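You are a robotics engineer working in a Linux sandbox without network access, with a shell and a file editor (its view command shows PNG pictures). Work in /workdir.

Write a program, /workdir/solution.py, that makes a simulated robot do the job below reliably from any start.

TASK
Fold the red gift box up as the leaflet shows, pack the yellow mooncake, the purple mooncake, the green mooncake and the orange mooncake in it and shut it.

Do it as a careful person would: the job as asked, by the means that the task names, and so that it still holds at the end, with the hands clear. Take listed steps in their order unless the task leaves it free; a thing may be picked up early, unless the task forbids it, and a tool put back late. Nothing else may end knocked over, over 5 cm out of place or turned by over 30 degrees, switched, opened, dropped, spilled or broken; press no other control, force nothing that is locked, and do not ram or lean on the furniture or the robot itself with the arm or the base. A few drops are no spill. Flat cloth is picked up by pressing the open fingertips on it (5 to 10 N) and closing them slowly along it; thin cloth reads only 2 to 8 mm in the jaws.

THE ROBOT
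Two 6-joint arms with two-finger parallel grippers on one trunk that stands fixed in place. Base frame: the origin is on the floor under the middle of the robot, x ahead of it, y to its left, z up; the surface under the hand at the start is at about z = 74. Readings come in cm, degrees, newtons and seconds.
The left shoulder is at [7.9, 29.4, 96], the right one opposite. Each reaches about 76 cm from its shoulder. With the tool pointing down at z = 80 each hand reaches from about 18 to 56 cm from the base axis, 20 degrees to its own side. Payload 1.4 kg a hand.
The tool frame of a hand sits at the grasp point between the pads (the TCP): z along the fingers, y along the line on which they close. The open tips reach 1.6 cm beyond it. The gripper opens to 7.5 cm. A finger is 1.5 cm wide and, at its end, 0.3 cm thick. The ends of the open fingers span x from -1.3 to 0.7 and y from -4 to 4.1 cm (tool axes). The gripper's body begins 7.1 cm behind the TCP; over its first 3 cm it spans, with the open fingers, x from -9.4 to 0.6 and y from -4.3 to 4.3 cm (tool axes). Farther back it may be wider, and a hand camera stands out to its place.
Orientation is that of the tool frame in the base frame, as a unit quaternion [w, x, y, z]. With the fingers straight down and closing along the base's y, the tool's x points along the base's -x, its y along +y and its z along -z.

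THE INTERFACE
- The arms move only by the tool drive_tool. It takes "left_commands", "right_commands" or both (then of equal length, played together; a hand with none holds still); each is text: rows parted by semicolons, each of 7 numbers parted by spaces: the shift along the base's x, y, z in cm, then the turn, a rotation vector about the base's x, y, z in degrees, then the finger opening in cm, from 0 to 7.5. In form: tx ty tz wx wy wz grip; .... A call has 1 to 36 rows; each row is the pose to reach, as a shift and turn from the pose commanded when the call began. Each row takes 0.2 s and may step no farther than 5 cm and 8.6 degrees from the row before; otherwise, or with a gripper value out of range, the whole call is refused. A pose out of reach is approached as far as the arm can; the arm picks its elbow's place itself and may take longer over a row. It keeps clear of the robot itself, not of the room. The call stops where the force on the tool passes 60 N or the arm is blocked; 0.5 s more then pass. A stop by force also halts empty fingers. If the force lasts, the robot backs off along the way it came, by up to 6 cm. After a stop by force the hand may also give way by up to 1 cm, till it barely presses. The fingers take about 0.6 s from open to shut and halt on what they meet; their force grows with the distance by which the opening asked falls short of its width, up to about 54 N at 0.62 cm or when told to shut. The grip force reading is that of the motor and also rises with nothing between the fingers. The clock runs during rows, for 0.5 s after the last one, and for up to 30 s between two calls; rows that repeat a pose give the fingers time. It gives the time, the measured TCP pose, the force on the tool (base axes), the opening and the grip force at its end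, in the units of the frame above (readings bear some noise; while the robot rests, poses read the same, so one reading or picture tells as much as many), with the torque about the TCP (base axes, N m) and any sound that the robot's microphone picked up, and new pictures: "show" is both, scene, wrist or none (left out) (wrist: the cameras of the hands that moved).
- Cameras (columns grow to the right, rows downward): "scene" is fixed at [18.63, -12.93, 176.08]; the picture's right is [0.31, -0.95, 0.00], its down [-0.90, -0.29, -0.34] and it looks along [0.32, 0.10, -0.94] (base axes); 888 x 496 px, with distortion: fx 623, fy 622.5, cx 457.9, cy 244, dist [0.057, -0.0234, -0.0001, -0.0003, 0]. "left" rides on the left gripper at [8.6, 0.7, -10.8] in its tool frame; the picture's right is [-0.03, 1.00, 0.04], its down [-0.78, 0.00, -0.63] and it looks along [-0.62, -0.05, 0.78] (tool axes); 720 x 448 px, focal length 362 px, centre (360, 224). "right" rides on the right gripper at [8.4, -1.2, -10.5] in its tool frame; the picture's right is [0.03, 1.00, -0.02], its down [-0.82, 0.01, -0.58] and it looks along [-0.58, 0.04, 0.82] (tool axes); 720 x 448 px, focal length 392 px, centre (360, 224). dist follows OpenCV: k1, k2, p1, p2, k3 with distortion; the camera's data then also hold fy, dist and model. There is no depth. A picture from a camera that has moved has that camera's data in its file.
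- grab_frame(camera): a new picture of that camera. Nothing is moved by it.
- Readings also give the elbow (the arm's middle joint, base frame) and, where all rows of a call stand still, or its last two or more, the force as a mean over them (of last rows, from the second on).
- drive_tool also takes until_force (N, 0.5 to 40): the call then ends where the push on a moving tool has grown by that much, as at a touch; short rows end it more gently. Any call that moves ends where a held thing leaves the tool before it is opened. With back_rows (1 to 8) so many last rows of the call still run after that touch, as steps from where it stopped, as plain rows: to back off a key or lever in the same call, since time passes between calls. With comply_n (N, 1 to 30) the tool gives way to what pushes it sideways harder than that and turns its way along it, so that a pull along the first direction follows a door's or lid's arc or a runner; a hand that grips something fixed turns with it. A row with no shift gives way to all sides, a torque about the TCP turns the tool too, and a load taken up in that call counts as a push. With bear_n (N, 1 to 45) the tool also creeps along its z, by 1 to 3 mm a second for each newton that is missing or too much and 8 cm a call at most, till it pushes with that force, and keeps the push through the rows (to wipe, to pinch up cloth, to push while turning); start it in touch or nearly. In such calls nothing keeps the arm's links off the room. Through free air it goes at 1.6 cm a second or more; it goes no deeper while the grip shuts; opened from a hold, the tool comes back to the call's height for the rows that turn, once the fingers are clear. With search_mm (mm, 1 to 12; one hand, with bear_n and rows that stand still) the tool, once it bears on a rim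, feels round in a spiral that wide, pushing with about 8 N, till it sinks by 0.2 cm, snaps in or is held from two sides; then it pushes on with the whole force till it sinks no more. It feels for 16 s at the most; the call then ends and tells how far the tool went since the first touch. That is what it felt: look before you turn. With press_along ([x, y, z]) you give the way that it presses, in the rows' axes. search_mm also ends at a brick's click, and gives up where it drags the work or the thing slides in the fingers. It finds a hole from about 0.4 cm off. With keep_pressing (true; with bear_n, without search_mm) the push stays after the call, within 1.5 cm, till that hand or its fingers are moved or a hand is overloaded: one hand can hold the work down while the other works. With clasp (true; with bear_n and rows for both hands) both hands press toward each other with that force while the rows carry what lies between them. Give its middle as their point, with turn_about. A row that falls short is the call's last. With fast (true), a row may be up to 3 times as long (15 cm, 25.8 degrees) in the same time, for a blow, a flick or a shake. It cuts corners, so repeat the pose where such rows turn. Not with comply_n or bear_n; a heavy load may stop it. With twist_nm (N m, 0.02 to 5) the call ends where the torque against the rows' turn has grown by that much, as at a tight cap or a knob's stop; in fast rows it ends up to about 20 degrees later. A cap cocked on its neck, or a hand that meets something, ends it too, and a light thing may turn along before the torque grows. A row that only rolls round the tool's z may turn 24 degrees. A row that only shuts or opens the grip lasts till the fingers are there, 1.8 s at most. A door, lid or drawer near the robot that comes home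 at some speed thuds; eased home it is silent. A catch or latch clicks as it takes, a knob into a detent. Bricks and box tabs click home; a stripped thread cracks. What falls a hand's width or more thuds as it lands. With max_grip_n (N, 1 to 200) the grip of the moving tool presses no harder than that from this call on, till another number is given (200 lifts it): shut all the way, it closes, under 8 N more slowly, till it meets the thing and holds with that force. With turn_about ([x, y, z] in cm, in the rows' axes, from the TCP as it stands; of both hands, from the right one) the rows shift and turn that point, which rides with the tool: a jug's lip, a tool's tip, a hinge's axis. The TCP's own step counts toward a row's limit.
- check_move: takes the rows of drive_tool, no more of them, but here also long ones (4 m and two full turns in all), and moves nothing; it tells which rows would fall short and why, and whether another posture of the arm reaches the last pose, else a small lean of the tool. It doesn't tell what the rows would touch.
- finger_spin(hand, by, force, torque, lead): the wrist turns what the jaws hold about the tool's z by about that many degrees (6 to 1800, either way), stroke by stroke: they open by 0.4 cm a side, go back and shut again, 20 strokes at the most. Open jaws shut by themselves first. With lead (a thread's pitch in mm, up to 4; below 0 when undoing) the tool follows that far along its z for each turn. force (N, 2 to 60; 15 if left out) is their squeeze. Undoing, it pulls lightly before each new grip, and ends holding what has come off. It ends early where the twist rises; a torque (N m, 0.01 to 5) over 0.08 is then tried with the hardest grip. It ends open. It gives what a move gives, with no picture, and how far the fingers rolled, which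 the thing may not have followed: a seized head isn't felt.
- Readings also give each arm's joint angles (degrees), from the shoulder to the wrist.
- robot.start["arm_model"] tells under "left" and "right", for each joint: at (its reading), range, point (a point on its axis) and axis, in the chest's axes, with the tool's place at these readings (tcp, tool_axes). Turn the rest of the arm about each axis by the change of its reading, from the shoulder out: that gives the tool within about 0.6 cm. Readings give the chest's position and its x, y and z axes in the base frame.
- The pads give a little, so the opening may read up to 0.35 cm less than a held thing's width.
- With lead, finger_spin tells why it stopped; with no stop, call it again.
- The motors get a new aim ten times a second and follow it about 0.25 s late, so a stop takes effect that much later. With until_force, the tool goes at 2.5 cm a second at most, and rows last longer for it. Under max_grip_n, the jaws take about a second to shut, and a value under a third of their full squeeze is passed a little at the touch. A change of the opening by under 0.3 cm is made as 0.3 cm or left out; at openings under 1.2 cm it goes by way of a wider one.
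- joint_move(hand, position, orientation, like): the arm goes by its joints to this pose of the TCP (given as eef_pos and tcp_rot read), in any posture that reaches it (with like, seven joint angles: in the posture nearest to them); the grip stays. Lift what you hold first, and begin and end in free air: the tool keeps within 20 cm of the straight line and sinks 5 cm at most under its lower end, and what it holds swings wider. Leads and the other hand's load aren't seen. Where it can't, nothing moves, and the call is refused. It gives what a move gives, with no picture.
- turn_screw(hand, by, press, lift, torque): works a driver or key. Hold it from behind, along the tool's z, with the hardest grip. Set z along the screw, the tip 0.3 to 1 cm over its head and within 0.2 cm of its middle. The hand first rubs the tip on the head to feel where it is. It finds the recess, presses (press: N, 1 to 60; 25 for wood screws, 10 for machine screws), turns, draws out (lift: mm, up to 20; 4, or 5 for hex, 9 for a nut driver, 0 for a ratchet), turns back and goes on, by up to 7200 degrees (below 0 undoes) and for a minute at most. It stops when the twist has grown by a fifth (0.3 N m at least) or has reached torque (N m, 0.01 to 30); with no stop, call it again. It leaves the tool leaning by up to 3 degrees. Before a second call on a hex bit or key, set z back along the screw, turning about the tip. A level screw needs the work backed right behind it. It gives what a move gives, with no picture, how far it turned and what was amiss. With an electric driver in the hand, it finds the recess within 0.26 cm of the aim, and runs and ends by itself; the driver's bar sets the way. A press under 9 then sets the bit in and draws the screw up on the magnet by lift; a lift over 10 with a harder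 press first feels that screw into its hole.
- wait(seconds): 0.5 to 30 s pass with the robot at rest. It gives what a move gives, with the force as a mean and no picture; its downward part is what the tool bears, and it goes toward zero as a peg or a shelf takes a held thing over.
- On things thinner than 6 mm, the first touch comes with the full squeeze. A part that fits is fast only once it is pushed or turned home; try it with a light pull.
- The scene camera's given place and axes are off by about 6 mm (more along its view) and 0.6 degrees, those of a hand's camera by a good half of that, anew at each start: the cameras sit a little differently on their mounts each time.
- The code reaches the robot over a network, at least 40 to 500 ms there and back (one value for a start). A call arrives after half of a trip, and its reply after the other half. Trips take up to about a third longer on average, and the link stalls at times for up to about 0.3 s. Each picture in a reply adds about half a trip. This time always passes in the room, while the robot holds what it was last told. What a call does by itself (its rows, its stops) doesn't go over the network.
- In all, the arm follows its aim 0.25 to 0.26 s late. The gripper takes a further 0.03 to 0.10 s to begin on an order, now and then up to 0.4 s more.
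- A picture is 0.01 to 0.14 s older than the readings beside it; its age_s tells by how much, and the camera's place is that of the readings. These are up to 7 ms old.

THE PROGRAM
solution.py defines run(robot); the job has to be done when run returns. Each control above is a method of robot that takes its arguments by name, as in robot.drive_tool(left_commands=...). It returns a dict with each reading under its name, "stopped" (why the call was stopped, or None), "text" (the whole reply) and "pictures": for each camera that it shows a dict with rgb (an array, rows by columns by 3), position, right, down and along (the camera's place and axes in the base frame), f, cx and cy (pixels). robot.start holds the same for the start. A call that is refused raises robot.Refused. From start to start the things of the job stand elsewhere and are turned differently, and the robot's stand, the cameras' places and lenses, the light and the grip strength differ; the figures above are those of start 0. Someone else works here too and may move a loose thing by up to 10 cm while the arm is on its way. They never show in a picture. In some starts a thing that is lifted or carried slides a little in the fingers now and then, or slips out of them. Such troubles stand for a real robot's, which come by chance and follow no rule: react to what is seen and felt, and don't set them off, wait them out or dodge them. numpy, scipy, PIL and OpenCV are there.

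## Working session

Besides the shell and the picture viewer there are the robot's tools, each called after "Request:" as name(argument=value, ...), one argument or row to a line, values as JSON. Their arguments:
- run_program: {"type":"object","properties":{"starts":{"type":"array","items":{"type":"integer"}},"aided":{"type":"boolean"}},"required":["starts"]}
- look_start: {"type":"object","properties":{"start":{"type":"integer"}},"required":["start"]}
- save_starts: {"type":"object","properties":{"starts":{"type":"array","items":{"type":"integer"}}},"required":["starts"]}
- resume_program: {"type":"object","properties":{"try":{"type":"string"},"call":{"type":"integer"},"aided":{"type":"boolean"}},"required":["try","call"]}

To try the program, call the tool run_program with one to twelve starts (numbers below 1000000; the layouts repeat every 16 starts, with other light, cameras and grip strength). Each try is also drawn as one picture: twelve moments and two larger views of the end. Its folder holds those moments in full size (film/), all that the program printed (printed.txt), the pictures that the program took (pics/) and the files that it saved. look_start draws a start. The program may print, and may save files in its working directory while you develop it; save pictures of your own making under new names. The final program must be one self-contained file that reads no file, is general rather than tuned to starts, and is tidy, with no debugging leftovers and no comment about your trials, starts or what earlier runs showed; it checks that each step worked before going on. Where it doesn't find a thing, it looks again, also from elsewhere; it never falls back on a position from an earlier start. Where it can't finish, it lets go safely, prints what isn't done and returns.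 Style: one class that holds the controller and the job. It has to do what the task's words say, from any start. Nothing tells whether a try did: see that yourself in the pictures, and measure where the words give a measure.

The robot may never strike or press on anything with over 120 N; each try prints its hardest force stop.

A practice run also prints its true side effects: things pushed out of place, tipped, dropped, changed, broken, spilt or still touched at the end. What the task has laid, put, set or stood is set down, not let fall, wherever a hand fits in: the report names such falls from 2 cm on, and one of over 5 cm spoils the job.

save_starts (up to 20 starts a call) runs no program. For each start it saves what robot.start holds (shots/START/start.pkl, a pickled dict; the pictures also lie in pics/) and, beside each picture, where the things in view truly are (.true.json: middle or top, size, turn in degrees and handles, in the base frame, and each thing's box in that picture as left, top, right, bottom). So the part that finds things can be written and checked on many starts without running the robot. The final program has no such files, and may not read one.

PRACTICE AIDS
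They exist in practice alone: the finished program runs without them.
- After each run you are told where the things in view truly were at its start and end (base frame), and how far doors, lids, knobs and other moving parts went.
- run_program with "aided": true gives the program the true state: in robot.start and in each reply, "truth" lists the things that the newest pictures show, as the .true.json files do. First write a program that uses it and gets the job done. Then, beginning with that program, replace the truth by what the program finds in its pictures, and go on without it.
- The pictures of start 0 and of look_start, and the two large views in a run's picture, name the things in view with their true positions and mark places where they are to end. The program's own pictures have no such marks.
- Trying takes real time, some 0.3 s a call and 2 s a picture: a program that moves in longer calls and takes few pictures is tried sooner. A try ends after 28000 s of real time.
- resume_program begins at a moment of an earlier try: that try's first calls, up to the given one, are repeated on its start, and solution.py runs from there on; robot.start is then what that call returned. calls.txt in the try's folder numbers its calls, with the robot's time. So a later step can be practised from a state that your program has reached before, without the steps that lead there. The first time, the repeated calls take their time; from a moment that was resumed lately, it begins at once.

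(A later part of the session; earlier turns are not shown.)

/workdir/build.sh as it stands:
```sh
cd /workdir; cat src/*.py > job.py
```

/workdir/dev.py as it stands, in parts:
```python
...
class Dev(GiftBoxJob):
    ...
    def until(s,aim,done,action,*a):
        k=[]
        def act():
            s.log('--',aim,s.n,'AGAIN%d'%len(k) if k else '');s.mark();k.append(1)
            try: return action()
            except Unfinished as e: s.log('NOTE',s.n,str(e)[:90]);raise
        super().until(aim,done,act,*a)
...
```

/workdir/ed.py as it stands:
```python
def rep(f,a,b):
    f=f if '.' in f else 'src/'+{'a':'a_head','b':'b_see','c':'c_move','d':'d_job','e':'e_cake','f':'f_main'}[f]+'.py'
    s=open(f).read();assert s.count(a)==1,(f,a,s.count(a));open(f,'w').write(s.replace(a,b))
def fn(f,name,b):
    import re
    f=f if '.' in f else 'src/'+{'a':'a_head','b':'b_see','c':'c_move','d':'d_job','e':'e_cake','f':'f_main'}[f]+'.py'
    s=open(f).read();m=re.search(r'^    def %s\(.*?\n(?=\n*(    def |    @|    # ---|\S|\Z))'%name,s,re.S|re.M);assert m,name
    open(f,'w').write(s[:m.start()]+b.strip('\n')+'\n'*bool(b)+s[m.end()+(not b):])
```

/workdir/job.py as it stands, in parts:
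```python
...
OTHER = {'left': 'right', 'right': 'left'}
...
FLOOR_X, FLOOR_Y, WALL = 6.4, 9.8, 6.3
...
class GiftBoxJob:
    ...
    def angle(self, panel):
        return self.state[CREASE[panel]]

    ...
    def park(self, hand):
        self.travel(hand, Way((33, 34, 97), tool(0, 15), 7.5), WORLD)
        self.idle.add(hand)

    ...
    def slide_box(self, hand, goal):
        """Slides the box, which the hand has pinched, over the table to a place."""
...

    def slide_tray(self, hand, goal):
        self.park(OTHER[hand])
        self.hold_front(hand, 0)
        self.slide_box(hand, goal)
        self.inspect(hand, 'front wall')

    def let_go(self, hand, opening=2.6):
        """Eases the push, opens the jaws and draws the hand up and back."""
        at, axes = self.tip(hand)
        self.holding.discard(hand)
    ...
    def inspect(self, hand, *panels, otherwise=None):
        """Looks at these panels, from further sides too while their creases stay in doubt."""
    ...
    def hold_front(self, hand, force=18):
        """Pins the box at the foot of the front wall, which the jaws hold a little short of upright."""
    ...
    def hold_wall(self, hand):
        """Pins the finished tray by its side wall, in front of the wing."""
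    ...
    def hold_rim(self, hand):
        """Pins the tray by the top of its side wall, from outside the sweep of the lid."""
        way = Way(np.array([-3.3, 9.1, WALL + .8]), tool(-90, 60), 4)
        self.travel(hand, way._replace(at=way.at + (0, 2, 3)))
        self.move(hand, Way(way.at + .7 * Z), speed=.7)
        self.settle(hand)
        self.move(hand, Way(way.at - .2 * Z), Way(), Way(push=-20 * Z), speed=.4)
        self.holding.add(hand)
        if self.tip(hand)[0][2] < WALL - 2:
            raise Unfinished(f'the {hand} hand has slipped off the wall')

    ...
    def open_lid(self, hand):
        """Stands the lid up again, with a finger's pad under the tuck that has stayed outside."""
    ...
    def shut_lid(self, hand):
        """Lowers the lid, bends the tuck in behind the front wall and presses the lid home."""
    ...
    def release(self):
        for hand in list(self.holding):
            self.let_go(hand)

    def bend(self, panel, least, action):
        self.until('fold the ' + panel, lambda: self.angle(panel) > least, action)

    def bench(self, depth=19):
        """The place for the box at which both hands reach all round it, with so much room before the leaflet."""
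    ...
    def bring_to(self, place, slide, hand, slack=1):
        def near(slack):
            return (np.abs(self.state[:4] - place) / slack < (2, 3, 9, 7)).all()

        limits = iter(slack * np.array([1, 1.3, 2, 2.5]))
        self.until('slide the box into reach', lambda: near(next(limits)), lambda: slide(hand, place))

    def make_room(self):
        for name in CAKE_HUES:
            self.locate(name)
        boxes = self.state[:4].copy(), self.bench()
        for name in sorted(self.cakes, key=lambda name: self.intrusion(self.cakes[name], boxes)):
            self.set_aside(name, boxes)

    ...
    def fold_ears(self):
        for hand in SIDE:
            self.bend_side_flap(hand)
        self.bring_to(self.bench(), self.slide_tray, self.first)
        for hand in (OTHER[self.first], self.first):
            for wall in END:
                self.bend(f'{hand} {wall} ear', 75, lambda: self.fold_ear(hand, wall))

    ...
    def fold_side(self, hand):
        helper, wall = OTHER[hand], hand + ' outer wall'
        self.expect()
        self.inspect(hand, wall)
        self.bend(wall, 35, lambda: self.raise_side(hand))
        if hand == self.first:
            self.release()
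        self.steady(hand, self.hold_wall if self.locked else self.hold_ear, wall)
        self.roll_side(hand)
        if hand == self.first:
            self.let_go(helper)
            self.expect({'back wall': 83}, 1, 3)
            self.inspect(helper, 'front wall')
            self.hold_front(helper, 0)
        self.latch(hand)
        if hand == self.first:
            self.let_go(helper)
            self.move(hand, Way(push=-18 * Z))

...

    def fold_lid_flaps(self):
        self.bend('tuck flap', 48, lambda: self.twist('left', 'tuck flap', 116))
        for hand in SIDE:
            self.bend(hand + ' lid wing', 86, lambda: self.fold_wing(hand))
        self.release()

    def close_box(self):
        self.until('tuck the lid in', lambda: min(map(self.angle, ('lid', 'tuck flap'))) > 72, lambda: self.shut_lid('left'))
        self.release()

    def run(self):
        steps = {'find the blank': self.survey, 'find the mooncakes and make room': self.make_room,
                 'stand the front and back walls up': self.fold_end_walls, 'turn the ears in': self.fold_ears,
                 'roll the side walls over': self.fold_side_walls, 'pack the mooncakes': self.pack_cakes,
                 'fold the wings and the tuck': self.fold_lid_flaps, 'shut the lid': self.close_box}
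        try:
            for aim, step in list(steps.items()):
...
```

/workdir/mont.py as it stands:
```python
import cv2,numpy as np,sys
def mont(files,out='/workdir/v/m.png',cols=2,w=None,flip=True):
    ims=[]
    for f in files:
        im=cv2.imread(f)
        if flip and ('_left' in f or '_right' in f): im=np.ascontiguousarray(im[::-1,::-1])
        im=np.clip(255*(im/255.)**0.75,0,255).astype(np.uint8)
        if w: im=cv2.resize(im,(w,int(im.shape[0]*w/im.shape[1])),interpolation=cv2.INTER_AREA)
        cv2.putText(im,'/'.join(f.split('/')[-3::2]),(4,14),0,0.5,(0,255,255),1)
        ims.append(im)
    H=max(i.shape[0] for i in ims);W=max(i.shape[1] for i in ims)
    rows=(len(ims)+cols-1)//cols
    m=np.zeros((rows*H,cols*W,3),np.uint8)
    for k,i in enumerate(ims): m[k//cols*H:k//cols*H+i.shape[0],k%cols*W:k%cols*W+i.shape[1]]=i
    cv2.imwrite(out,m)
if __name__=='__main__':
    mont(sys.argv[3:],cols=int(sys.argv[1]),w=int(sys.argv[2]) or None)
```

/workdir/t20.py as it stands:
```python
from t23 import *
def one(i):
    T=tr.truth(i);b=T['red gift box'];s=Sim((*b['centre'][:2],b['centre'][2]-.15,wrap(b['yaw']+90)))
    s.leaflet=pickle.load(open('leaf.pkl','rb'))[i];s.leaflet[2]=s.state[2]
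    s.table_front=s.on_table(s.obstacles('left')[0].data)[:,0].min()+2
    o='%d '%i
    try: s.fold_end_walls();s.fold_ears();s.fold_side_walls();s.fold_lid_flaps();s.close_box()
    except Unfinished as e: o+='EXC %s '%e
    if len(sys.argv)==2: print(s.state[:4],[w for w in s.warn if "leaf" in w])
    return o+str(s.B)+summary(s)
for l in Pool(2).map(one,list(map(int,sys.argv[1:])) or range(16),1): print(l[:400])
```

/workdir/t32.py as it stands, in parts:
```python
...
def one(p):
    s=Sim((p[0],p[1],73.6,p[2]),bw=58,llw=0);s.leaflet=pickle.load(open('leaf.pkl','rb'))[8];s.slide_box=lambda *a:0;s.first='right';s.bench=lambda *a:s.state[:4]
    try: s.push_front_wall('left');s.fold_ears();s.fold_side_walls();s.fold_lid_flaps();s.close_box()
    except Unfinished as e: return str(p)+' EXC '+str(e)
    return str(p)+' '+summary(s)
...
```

```bash
cd /workdir && python3 - <<'E'
from ed import *
rep('d',"np.array([-3.3, 9.1, WALL + .8])","np.array([-3.3, 9.2, WALL + .8])")
fn('d','slide_tray','''    def slide_tray(self, hand, goal):
        self.park(OTHER[hand])
        if self.locked:
            self.hold_wall(hand)
        else:
            self.hold_front(hand, 0)
        self.slide_box(hand, goal)
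        self.inspect(hand, 'front wall')
''')
fn('f','close_box','''    def close_box(self):
        def attempt():
            if self.angle('lid') > 20:
                self.open_lid('left')
                self.release()
            self.fold_lid_flaps()
            self.shut_lid('left')

        self.until('tuck the lid in', lambda: min(map(self.angle, ('lid', 'tuck flap'))) > 72, attempt, 4)
''')
rep('f','''    def make_room(self):''','''    def recentre(self, slack=1.6):
        self.bring_to(self.bench(), self.slide_tray, self.first, slack)

    def make_room(self):''')
rep('f',"""        self.bring_to(self.bench(), self.slide_tray, self.first)
""","""        self.recentre(1)
""")
rep('f',"""        self.inspect(hand, wall)
        self.bend(wall, 35""","""        self.inspect(hand, wall)
        self.recentre(2.5)
        self.bend(wall, 35""")
rep('f',"""    def fold_lid_flaps(self):
""","""    def fold_lid_flaps(self):
        self.recentre()
""")
E
sh build.sh; cat t32.py | cut -c1-200; cat t23.py | cut -c1-200; python3 t20.py 8 | cut -c1-900; ls -d runs/*start8; python3 mont.py 1 888 shots/8/pics/000_scene.png
```

```text
from t23 import *
def one(p):
    s=Sim((p[0],p[1],73.6,p[2]),bw=58,llw=0);s.leaflet=pickle.load(open('leaf.pkl','rb'))[8];s.slide_box=lambda *a:0;s.first='right';s.bench=lambda *a:s.state[:4]
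    try: s.push_front_wall('left');s.fold_ears();s.fold_side_walls();s.fold_lid_flaps();s.close_box()
    except Unfinished as e: return str(p)+' EXC '+str(e)
    return str(p)+' '+summary(s)
for l in Pool(2).map(one,[(43,4,-3),(42,0,-6),(42,-4,-9),(42,-8,-12),(41,-8,-3),(41,-4,6),(44,-4,6),(40,-12,-15)],1): print(l[:520])
import os;os.environ['OMP_NUM_THREADS']=os.environ['OPENBLAS_NUM_THREADS']='1'
from sim import *
import sys,pickle
from multiprocessing import Pool
def summary(s):
    o={}
    for w in s.warn:
        p=w.split()[0].split('>');k=[x for x in p if x not in('travel','follow','steer','squeeze','until','bend','steady','hold_down','latch','let_go','slide_box')][-1]+':'+w.split()[1]
        for n,v in re.findall(r'(trunk|leaf|arm):(\S+)',w):
            if float(v)<(-.6 if n=='arm' else 0): o[k,n]=min(o.get((k,n),9),float(v))
        m=re.search(r'miss (\S+)cm (\d+)',w)
        if m and (int(m[2])>7 if p[-1]!='travel' else int(m[2])>25): o[k,'deg']=max(o.get((k,'deg'),0),int(m[2]))
    return ' | '.join('%s %s%s'%(*k,v) for k,v in o.items())
def one(p):
    s=Sim((p[0],p[1],74,p[2]),bw=58,llw=25);s.leaflet[0]=110;s.slide_box=lambda *a:0
    try: s.push_front_wall('left');s.fold_ears();s.fold_side_walls();s.fold_lid_flaps();s.close_box()
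    except Unfinished as e: return str(p)+' EXC '+str(e)
    return str(p)+' '+summary(s)
if __name__=='__main__':
    for l in Pool(2).map(one,[(44,0,0),(41,0,0),(38,0,0),(47,0,0),(44,6,0),(44,12,0),(44,0,10),(44,0,-10),(41,0,-10),(41,6,-10),(41,-6,-10),(41,-6,-18),(41,6,10),(41,6,18),(41,12,0),(41,12,10)],1): pr
[44.  -4.  73.6 15. ] ['Pool>__init__>_repopulate_pool>_repopulate_pool_static>start>_Popen>__init__>_launch>_bootstrap>run>worker>mapstar>one>fold_end_walls>bring_to>until>drag_blank>slide_box l leaf:-5.5', 'Pool>__init__>_repopulate_pool>_repopulate_pool_static>start>_Popen>__init__>_launch>_bootstrap>run>worker>mapstar>one>fold_end_walls>bring_to>until>drag_blank>slide_box l leaf:-5.5', 'Pool>__init__>_repopulate_pool>_repopulate_pool_static>start>_Popen>__init__>_launch>_bootstrap>run>worker>mapstar>one>fold_end_walls>bring_to>until>drag_blank l leaf:-9.6', 'Pool>__init__>_repopulate_pool>_repopulate_pool_static>start>_Popen>__init__>_launch>_bootstrap>run>worker>mapstar>one>fold_end_walls>bring_to>until>drag_blank>inspect>travel l leaf:-9.2', 'Pool>__init__>_repopulate_pool>_repopulate_pool_static>start>_Popen>__init__>_launch>_bootstrap>run>worker>mapstar>one>fold_end_walls>bend>un
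8 [[43, 4, -3], [43, -4, 12], [44, -4, 15], [44, -4, 15], [44, -4, 15], [44, -4, 15], [44, -4, 15], [44, -4, 15], [44, -4, 15]]drag_blank:l leaf-9.6 | inspect:l leaf-9.2 | lever:r deg16 | slide_blank:r leaf-6.0 | inspect:r leaf-5.1 | push_back_wall:r leaf-7.4 | push_back_wall:r deg10 | lever:l deg9 | fold_ear:l leaf-6.1 | fold_ear:r leaf-6.6 | fold_ear:r deg11 | raise_side:r leaf-4.5 | twist:l deg
runs/097_start8
```

View /workdir/v/m.png

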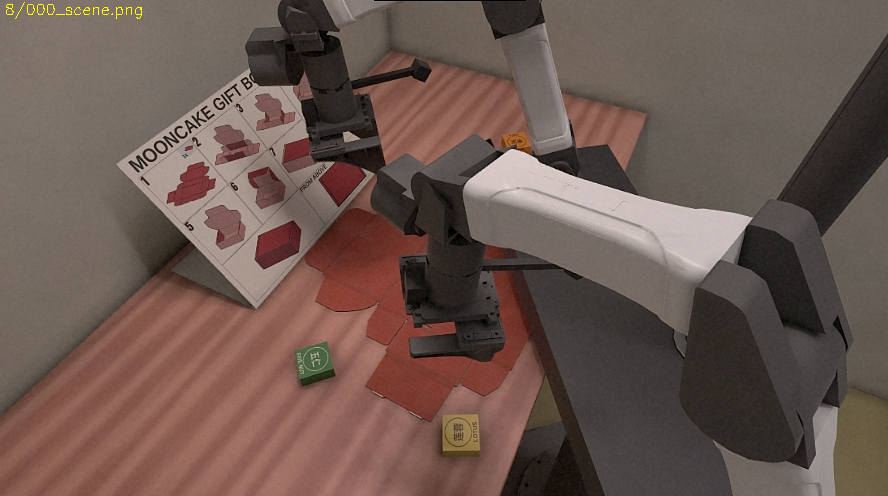

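```bash
cd /workdir && cat src/f_main.py
```

```text
    # ------------------------------------------------------------------------ the job

    def until(self, aim, done, action, tries=3):
        """Repeats an action until its aim is met; after a mishap the hands let go and the box is found anew."""
        for _ in range(tries):
            if done():
                return
            try:
                action()
            except Unfinished as trouble:
                print(f'Trying again to {aim}, as {trouble}.')
                self.clear_hands()
                self.refind()
                self.inspect(self.first, 'back wall')
        if not done():
            raise Unfinished(f'I could not {aim}')

    def clear_hands(self):
        """Sets down and lets go of everything; a hand that is hindered tries again after the other."""
        for hand in ('left', 'right') * 2:
            try:
                if hand in self.carried:
                    self.put(hand, *self.carried[hand][1:], 4)
                if hand not in self.idle:
                    self.let_go(hand)
                self.park(hand)
            except (Unfinished, self.robot.Refused) as trouble:
                print(f'In drawing back, {trouble}.')

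    def release(self):
        for hand in list(self.holding):
            self.let_go(hand)

    def bend(self, panel, least, action):
        self.until('fold the ' + panel, lambda: self.angle(panel) > least, action)

    def bench(self, depth=19):
        """The place for the box at which both hands reach all round it, with so much room before the leaflet."""
        def cost(place):
            corners = self.on_table(place[:3] + spots @ turn(Z * place[3])[:, :2].T)[:, 0]
            return (np.sum(((place - (44, 0, place[2], 0)) / (2, 5, 1, 7)) ** 2) + np.linalg.norm(place[:2] - self.state[:2]) / 5
                    + max(0, self.table_front - 2 - corners.min()) ** 2 / 4 + max(0, corners.max()) ** 2 * 2)

        def cramp(place):
            gaps = [self.clearance(hand, self.solve(hand, way, place), 0, obstacles)[-1] for hand in SIDE for way in behind]
            return cost(place) + (depth < 30) * max(0, .5 - min(gaps)) ** 2

        spots = np.array([(x, k * y) for x, y in ((-8, 10), (depth, 10)) for k in (1, -1)]
                         + [(-2, 24 * k) for hand, k in SIDE.items() if self.angle(hand + ' inner wall') < 10])
        behind = Way(np.array([11, 17.2, 2]), tool(0, 0, 55)), Way(np.array([11, 13, 2]), tool(0, 0, 55))
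        obstacles = self.obstacles('left')
        places = [np.array([x, y, self.state[2], heading]) for x in range(32, 49) for y in range(-12, 13, 2)
                  for heading in range(-15, 16, 3)]
        return min(sorted(places, key=cost)[:400], key=cramp)

    def bring_to(self, place, slide, hand, slack=1):
        def near(slack):
            return (np.abs(self.state[:4] - place) / slack < (2, 3, 9, 7)).all()

        limits = iter(slack * np.array([1, 1.3, 2, 2.5]))
        self.until('slide the box into reach', lambda: near(next(limits)), lambda: slide(hand, place))

    def recentre(self, slack=1.6):
        self.bring_to(self.bench(), self.slide_tray, self.first, slack)

    def make_room(self):
        for name in CAKE_HUES:
            self.locate(name)
        boxes = self.state[:4].copy(), self.bench()
        for name in sorted(self.cakes, key=lambda name: self.intrusion(self.cakes[name], boxes)):
            self.set_aside(name, boxes)

    def fold_end_walls(self):
        self.expect()
        self.inspect(self.nearer_hand(self.state), 'back wall')
        if max(map(self.wing_room, SIDE)) < 4:
            place = self.bench(32)
            hand = max(SIDE, key=lambda hand: self.side_room(hand, place))
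            self.bring_to(place, self.drag_blank, hand, 2)
        hand = self.first = max(SIDE, key=self.wing_room)
        self.bend('back wall', 25, lambda: self.lift_back_wall(hand))
        self.bring_to(self.bench(26), self.slide_blank, hand)
        self.bend('back wall', 50, lambda: self.push_back_wall(hand))
        self.bring_to(self.bench(), self.slide_blank, hand)
        self.bend('front wall', 66, lambda: self.push_front_wall('left'))

    def side_room(self, hand, place):
        obstacles = self.obstacles(hand)[0], np.zeros((1, 4))
        return sum(self.room(hand, self.on_side_flap(37, 3.6, 4), obstacles, 9, at) for at in (None, place))

    def wing_room(self, hand):
        obstacles = self.obstacles(hand)[0], np.array([[0, 0, 0, 0]])
        ways = [Way(np.array([20, 11, 0]), tool(0, 33, inward), 7) for inward in (5, -48)]
        ways += [self.on_wing(78 * t, 42, 1.8, 0, 95 * t) for t in (0, .5, 1)]
        return sum(self.room(hand, way, obstacles, 9) for way in ways)

    def fold_ears(self):
        for hand in SIDE:
            self.bend_side_flap(hand)
        self.recentre(1)
        for hand in (OTHER[self.first], self.first):
            for wall in END:
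                self.bend(f'{hand} {wall} ear', 75, lambda: self.fold_ear(hand, wall))

    def fold_side_walls(self):
        for hand in (self.first, OTHER[self.first]):
            self.until(f'lock the {hand} wall', lambda: hand + ' inner wall' in self.locked, lambda: self.fold_side(hand))
        self.let_go(self.first)
        self.slide_box(hand, self.bench())
        self.release()
        self.expect({'lid': 0}, spread=5)
        self.inspect(self.first, 'lid')

    def fold_side(self, hand):
        helper, wall = OTHER[hand], hand + ' outer wall'
        self.expect()
        self.inspect(hand, wall)
        self.recentre(2.5)
        self.bend(wall, 35, lambda: self.raise_side(hand))
        if hand == self.first:
            self.release()
        self.steady(hand, self.hold_wall if self.locked else self.hold_ear, wall)
        self.roll_side(hand)
        if hand == self.first:
            self.let_go(helper)
            self.expect({'back wall': 83}, 1, 3)
            self.inspect(helper, 'front wall')
            self.hold_front(helper, 0)
        self.latch(hand)
        if hand == self.first:
            self.let_go(helper)
            self.move(hand, Way(push=-18 * Z))

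    def latch(self, hand):
        if not self.seat_tabs(hand):
            self.let_go(hand, 7.5)
            self.move(hand, Way(self.tip(hand)[0] + 5 * Z))
            self.expect({f'{hand} {name}': angle for name, angle in zip(SIDE_WALL, (52, 36, 70))})
            raise Unfinished(f'the tabs of the {hand} wall did not click')
        angles = dict(zip([f'{hand} {name}' for name in (*SIDE_WALL, 'front ear', 'back ear')] + ['front wall'],
                          (89.6, 87, 93, 89.6, 89.6, 88)))
        self.locked |= set(angles)
        self.expect(angles, 1, 1)

    def pack_cakes(self):
        for end, side in ((1, 1), (1, -1), (-1, 1), (-1, -1)):
            name = max((name for name in CAKE_HUES if name not in self.packed),
                       key=lambda name: side * np.sign(self.cakes[name][1]) * 50 + end * self.cakes[name][0])
            self.until(f'pack the {name} mooncake', lambda: name in self.packed, lambda: self.pack(name, end, side), 5)

    def fold_lid_flaps(self):
        self.recentre()
        self.bend('tuck flap', 48, lambda: self.twist('left', 'tuck flap', 116))
        for hand in SIDE:
            self.bend(hand + ' lid wing', 86, lambda: self.fold_wing(hand))
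        self.release()

    def close_box(self):
        def attempt():
            if self.angle('lid') > 20:
                self.open_lid('left')
                self.release()
            self.fold_lid_flaps()
            self.shut_lid('left')

        self.until('tuck the lid in', lambda: min(map(self.angle, ('lid', 'tuck flap'))) > 72, attempt, 4)

    def run(self):
        steps = {'find the blank': self.survey, 'find the mooncakes and make room': self.make_room,
                 'stand the front and back walls up': self.fold_end_walls, 'turn the ears in': self.fold_ears,
                 'roll the side walls over': self.fold_side_walls, 'pack the mooncakes': self.pack_cakes,
                 'fold the wings and the tuck': self.fold_lid_flaps, 'shut the lid': self.close_box}
        try:
            for aim, step in list(steps.items()):
                step()
                del steps[aim]
        except (Unfinished, self.robot.Refused) as trouble:
            print(f'Stopped, as {trouble}. Not done: {"; ".join(steps)}.')
        self.clear_hands()


def run(robot):
    GiftBoxJob(robot).run()
```

```bash
cd /workdir && cat src/c_move.py
```

```text
    # ------------------------------------------------------------------------ moving

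    def frame(self, hand, place=None):
        """Origin and axes in which a hand's waypoints are given; the right hand's are mirrored."""
        place = self.state if place is None else place
        return np.array(place[:3]), turn(Z * place[3]) * (1, SIDE[hand], 1)

    def tip(self, hand, motors=None, place=None):
        """Where the fingertips are, in the terms of the hand's waypoints."""
        origin, frame = self.frame(hand, place)
        at, axes = true_links(self.state, hand, self.motors(hand) if motors is None else motors)[3]
        return frame.T @ (at - origin), frame.T @ axes * (1, SIDE[hand], 1)

    def solve(self, hand, way, place=None):
        """The motor angles that truly bring the fingertips to a waypoint."""
        origin, frame = self.frame(hand, place)
        error, foot = self.state[ARM[hand]], shoulder(hand)
        base = turn(error[3:6])
        at = foot + base.T @ (origin + frame @ way.at - foot - error[:3])
        axes = base.T @ (frame @ way.axes * (1, SIDE[hand], 1)) @ turn(-error[12:])
        return solve_arm(hand, at, axes, error[6:12])

    def clearance(self, hand, motors, grip, obstacles, bare=0):
        """The arm's gaps to the cakes and the other arm, the box, the table, the trunk, the leaflet and the walls.

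        The last `bare` cm of the fingers may touch the box and the table."""
        card, spheres = obstacles
        body = self.body(hand, motors, grip)
        at, radius = body[:, :3], body[:, 3]
        counts = np.r_[np.tile(-FINGER[:, 2] > bare, 2), np.ones(len(body) - 2 * len(FINGER), bool)]
        x, y, z = ((at - self.leaflet[:3]) @ turn(Z * self.leaflet[3])).T
        stand = np.c_[z * sin(LEAFLET_LEAN) - x * cos(LEAFLET_LEAN), np.abs(y) - LEAFLET_HALF,
                      z - LEAFLET_LENGTH * cos(LEAFLET_LEAN)] - 1
        gaps = [(cdist(at, spheres[:, :3]) - spheres[:, 3]).min(1) - radius,
                (card.query(at, distance_upper_bound=12)[0] - radius - CARD)[counts],
                (at[:, 2] - radius - self.state[2])[counts]]
        for outside in (np.maximum(TRUNK[0] - at, at - TRUNK[1]), stand):
            gaps.append(np.linalg.norm(np.maximum(outside, 0), axis=1) + np.minimum(outside.max(1), 0) - radius)
        gaps[3] = np.r_[gaps[3], (np.linalg.norm(at - shoulder(hand) + 2 * Z, axis=1) - radius - 7)[:-len(UPPER_LINK)]]
        gaps[4] = np.r_[gaps[4], TABLE_HALF - np.abs(y) - radius]
        return np.array([gap.min() for gap in gaps])

    def bent(self, angles):
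        """The estimate with some creases at other angles."""
        state = self.state.copy()
        for name, angle in (angles or {}).items():
            state[CREASE[name]] = angle
        return state

    def obstacles(self, hand, angles=None):
        turns, shifts = panel_frames(self.bent(angles))
        card = np.einsum('pij,pj->pi', turns[FACES[0], :, :2], FACES[1]) + shifts[FACES[0]]
        return cKDTree(card), np.vstack([self.body(OTHER[hand]), self.cake_spheres()])

    def room(self, hand, way, obstacles, bare=0, place=None):
        """How freely a hand takes a pose: its least gap, less what it misses the pose by."""
        motors = self.solve(hand, way, place)
        at, axes = self.tip(hand, motors, place)
        miss = 3 * np.linalg.norm(at - way.at) + np.linalg.norm(turn_of(axes @ way.axes.T)) / 5
        gap = min(self.clearance(hand, motors, way.grip, obstacles, bare).min(), 2)
        if way.push is not None:
            asked = motors + self.give(hand, motors, self.frame(hand, place)[1] @ way.push)
            gap = min(gap, self.clearance(hand, asked, way.grip, obstacles)[3])
        return gap - miss

    def roomiest(self, hand, ways, bare=0, place=None, angles=None):
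        """The first of the poses that leave the most room."""
        obstacles = self.obstacles(hand, angles)
        return max(ways, key=lambda way: round(self.room(hand, way, obstacles, bare, place), 1))

    def give(self, hand, motors, push):
        """How far the soft joints give under a push."""
        arm = links(hand, motors)[3][1] @ self.contact[hand]
        return np.degrees(jacobian(hand, motors).T @ np.r_[push + .6 * Z, np.cross(arm, push * Z)] / 100 / STIFFNESS)

    def command(self, hand, motors, push):
        """The pose to ask for: beyond the wanted one by what the joints stick, sag and give."""
        friction = np.array([.3, .3 + .024 * np.linalg.norm(jacobian(hand, motors)[:2, 0]), .9, 1.05, .85, 1])
        aim = motors + friction * self.drag[hand] + self.give(hand, motors, push) + self.trim[hand]
        tip, axes = links(hand, np.clip(aim, LOWEST - 2, HIGHEST + 2))[3]
        return tip - TCP_TO_TIP * axes[:, 2], axes

    def drive(self, hand, poses, **options):
        """One call through as many of the poses as it takes; tells how many are done and why it ended early."""
        origin, axes = self.commanded[hand]
        path, (at, spin) = [], self.commanded[hand]
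        for i, (goal, goal_spin, grip) in enumerate(poses[:36]):
            shift, swing = goal - at, turn_of(goal_spin @ spin.T)
            count = 1 + int(max(np.linalg.norm(shift) / 4.8, np.linalg.norm(swing) / 8.4))
            path += [(at + shift * t, turn(swing * t) @ spin, grip, int(i + t)) for t in np.arange(1, count + 1) / count]
            at, spin = goal, goal_spin
        path = path[:36]
        text = ';'.join(' '.join(f'{number:.3f}' for number in (*(at - origin), *turn_of(spin @ axes.T), grip))
                        for at, spin, grip, _ in path)
        self.take(self.robot.drive_tool(**{hand + '_commands': text}, **options))
        why = self.reading['stopped'] or ''.join(self.reading[key] for key in self.reading if 'out of reach' in key)
        if not why:
            self.commanded[hand] = path[-1][:2]
            return path[-1][3], ''
        for halted in SIDE if self.reading['stopped'] else [hand]:
            self.commanded[halted] = self.read_tcp(halted)
            self.adrift.add(halted)
        row = re.search(r'row (\d+)', why)
        return path[min(int(row[1]), len(path)) - 1][3] if row else 0, why

    def play(self, hand, rows, **options):
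        """Drives a hand through rows of motor angles, opening and push (base axes)."""
        poses = []
        for motors, grip, push in rows:
            self.drag[hand] = np.clip(self.drag[hand] + (motors - self.aim[hand]) / .4, -1, 1)
            self.aim[hand], self.grip[hand], self.push[hand] = motors, grip, push
            poses.append((*self.command(hand, motors, push), np.clip(grip, 0, 7.5)))
        stops = 0
        while poses:
            done, why = self.drive(hand, poses, **options)
            poses, stops = poses[done:], stops + bool(why)
            if stops > 3 or (self.reading['stopped'] and 'left the tool' not in why):
                self.aim[hand], self.push[hand] = self.motors(hand), np.zeros(3)
                raise Unfinished(f'the {hand} hand was stopped: {why}')
            if self.reading['stopped']:
                other = OTHER[hand]
                self.drive(other, [(*self.command(other, self.aim[other], self.push[other]), self.grip[other])])

    def settle(self, hand):
        """Takes up, in free air, what the joints have stayed off their aim."""
        for _ in range(4):
            miss = self.aim[hand] - self.motors(hand)
            if np.linalg.norm(jacobian(hand, self.aim[hand])[:3] @ np.radians(miss)) < .12 or hand in self.adrift:
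                break
            drag = np.where(np.abs(miss) > .12, np.sign(miss), self.drag[hand])
            self.trim[hand] += np.clip(miss, -1, 1) * np.where(drag * self.drag[hand] > .6, .6, -.4)
            self.drag[hand] = np.where(drag * self.drag[hand] > .6, self.drag[hand], .8 * drag)
            self.play(hand, [(self.aim[hand], self.grip[hand], self.push[hand])])

    def regain(self, hand):
        """After a stop the robot's commanded pose is unknown; a move by the joints sets it anew."""
        at, axes = self.command(hand, self.aim[hand], np.zeros(3))
        x, y, z, w = Rotation.from_matrix(axes).as_quat()
        try:
            self.take(self.robot.joint_move(hand=hand, position=at.tolist(), orientation=[w, x, y, z],
                                            like=self.reading[hand + '_joint angles']))
        except self.robot.Refused:
            return
        self.commanded[hand] = at, axes
        self.adrift.discard(hand)

    def rows(self, hand, ways, speed=1.5, place=None):
        """Rows along straight lines through the waypoints, at `speed` cm a row."""
        frame = self.frame(hand, place)[1]
        last = Way(*self.tip(hand, self.aim[hand], place), self.grip[hand], frame.T @ self.push[hand])
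        rows = []
        for way in ways:
            way = Way(*(old if new is None else np.asarray(new, float) for old, new in zip(last, way)))
            shift, spin, gain = way.at - last.at, turn_of(way.axes @ last.axes.T), way.push - last.push
            count = 1 + int(max(np.linalg.norm(shift) / speed, np.linalg.norm(spin) / 6,
                                np.linalg.norm(gain) / 3, abs(way.grip - last.grip) / 2 / speed))
            for t in np.arange(1, count + 1) / count:
                motors = self.solve(hand, Way(last.at + shift * t, turn(spin * t) @ last.axes), place)
                rows.append((motors, last.grip + (way.grip - last.grip) * t, frame @ (last.push + gain * t)))
            last = way
        return rows

    def move(self, hand, *ways, speed=1.5, place=None, **options):
        self.play(hand, self.rows(hand, ways, speed, place), **options)

    def follow(self, hand, ways):
        """Pushes card along the waypoints, step by step, and harder by as much as the fingertips lag."""
        extra = 0
        for way in ways:
            along = way.push / (np.linalg.norm(way.push) + 1e-9)
            self.move(hand, way._replace(push=way.push + extra * along), speed=.7)
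            slope = jacobian(hand, self.aim[hand])[:3].T @ self.frame(hand)[1] @ along
            lag = (self.tip(hand, self.aim[hand])[0] - self.tip(hand)[0]) @ along
            extra = np.clip(extra + .8 * lag / max(.3, (slope ** 2 / STIFFNESS).sum() / 100), -2, 5)

    def steer(self, hand, ways):
        """Like `follow`, for card that gives way in any direction; the other hand holds the box against the push."""
        extra, down = np.zeros(3), self.push[OTHER[hand]] * Z
        for way in ways:
            self.move(OTHER[hand], Way(push=down - .8 * (way.push + extra) * X))
            self.move(hand, way._replace(push=way.push + extra), speed=.7)
            slope = jacobian(hand, self.aim[hand])[:3].T @ self.frame(hand)[1]
            lag = self.tip(hand, self.aim[hand])[0] - self.tip(hand)[0]
            extra += .8 * np.linalg.solve(slope.T / STIFFNESS @ slope / 100 + .2 * np.eye(3), lag)
            extra /= max(1, np.linalg.norm(extra) / 4)
        self.move(OTHER[hand], Way(push=down))

    @staticmethod
    def sweep(hand, stops):
        """Evenly spaced motor angles through the stops."""
        path = []
        for a, b in zip(stops, stops[1:]):
            rate = jacobian(hand, (a + b) / 2) @ np.radians(b - a)
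            count = 1 + int(max(np.linalg.norm(rate[:3]) / 2.5, np.degrees(np.linalg.norm(rate[3:])) / 7,
                                np.abs(b - a).max() / 8))
            path += list(np.linspace(a, b, count + 1)[1:])
        return path

    def route(self, hand, goal, grip):
        """Motor angles through free air to the goal, and the least gaps once the hand is under way."""
        obstacles = self.obstacles(hand)
        ends, grips = (self.aim[hand], goal), (self.grip[hand], grip)
        poses = [links(hand, end)[3] for end in ends]
        wanted = [min(2, self.clearance(hand, *end, obstacles).min()) for end in zip(ends, grips)]
        chance = np.random.default_rng(0)
        best = None
        for attempt in range(60):
            lift = Z * (2 + attempt % 5 * 4) + chance.normal(size=(2, 3)) * min(attempt // 5 * 2, 7)
            vias = [solve_arm(hand, at + by, axes) for (at, axes), by in zip(poses, lift)] if attempt else []
            path = self.sweep(hand, [ends[0], *vias, ends[1]])
            path = [(motors, grips[2 * i + 2 > len(path)]) for i, motors in enumerate(path)]
            gaps = np.array([self.clearance(hand, *row, obstacles) for row in path])
            steps = np.arange(len(path))
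            short = np.minimum(2, np.minimum(wanted[0] + .3 * steps, wanted[1] + .3 * steps[::-1])) - gaps.min(1)
            cost = (np.maximum(short, 0) ** 2).sum() + .02 * len(path)
            if best is None or cost < best[0]:
                best = cost, path, gaps[len(path) // 3:].min(0)
            if short.max() < .3:
                break
        return best[1:]

    def travel(self, hand, way, place=None):
        """Brings the hand to a waypoint, round whatever stands between; an idle other hand makes way."""
        if hand in self.holding:
            self.let_go(hand)
        grip, goal = self.grip[hand] if way.grip is None else way.grip, self.solve(hand, way, place)
        self.idle.discard(hand)
        path, gaps = self.route(hand, goal, grip)
        other = self.body(OTHER[hand])
        near = min((cdist(body[:, :3], other[:, :3]) - body[:, 3:] - other[:, 3]).min()
                   for body in (self.body(hand, *row) for row in path[len(path) // 3:]))
        if near < 4 and OTHER[hand] in self.idle:
            self.park(OTHER[hand])
            path, gaps = self.route(hand, goal, grip)
        if gaps[[0, 2, 3]].min() < -1:
            raise Unfinished(f'the {hand} hand has no free way')
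        self.trim[hand], self.contact[hand] = np.zeros(6), np.zeros(3)
        self.play(hand, [(*row, np.zeros(3)) for row in path])
        if hand in self.adrift:
            self.regain(hand)
```

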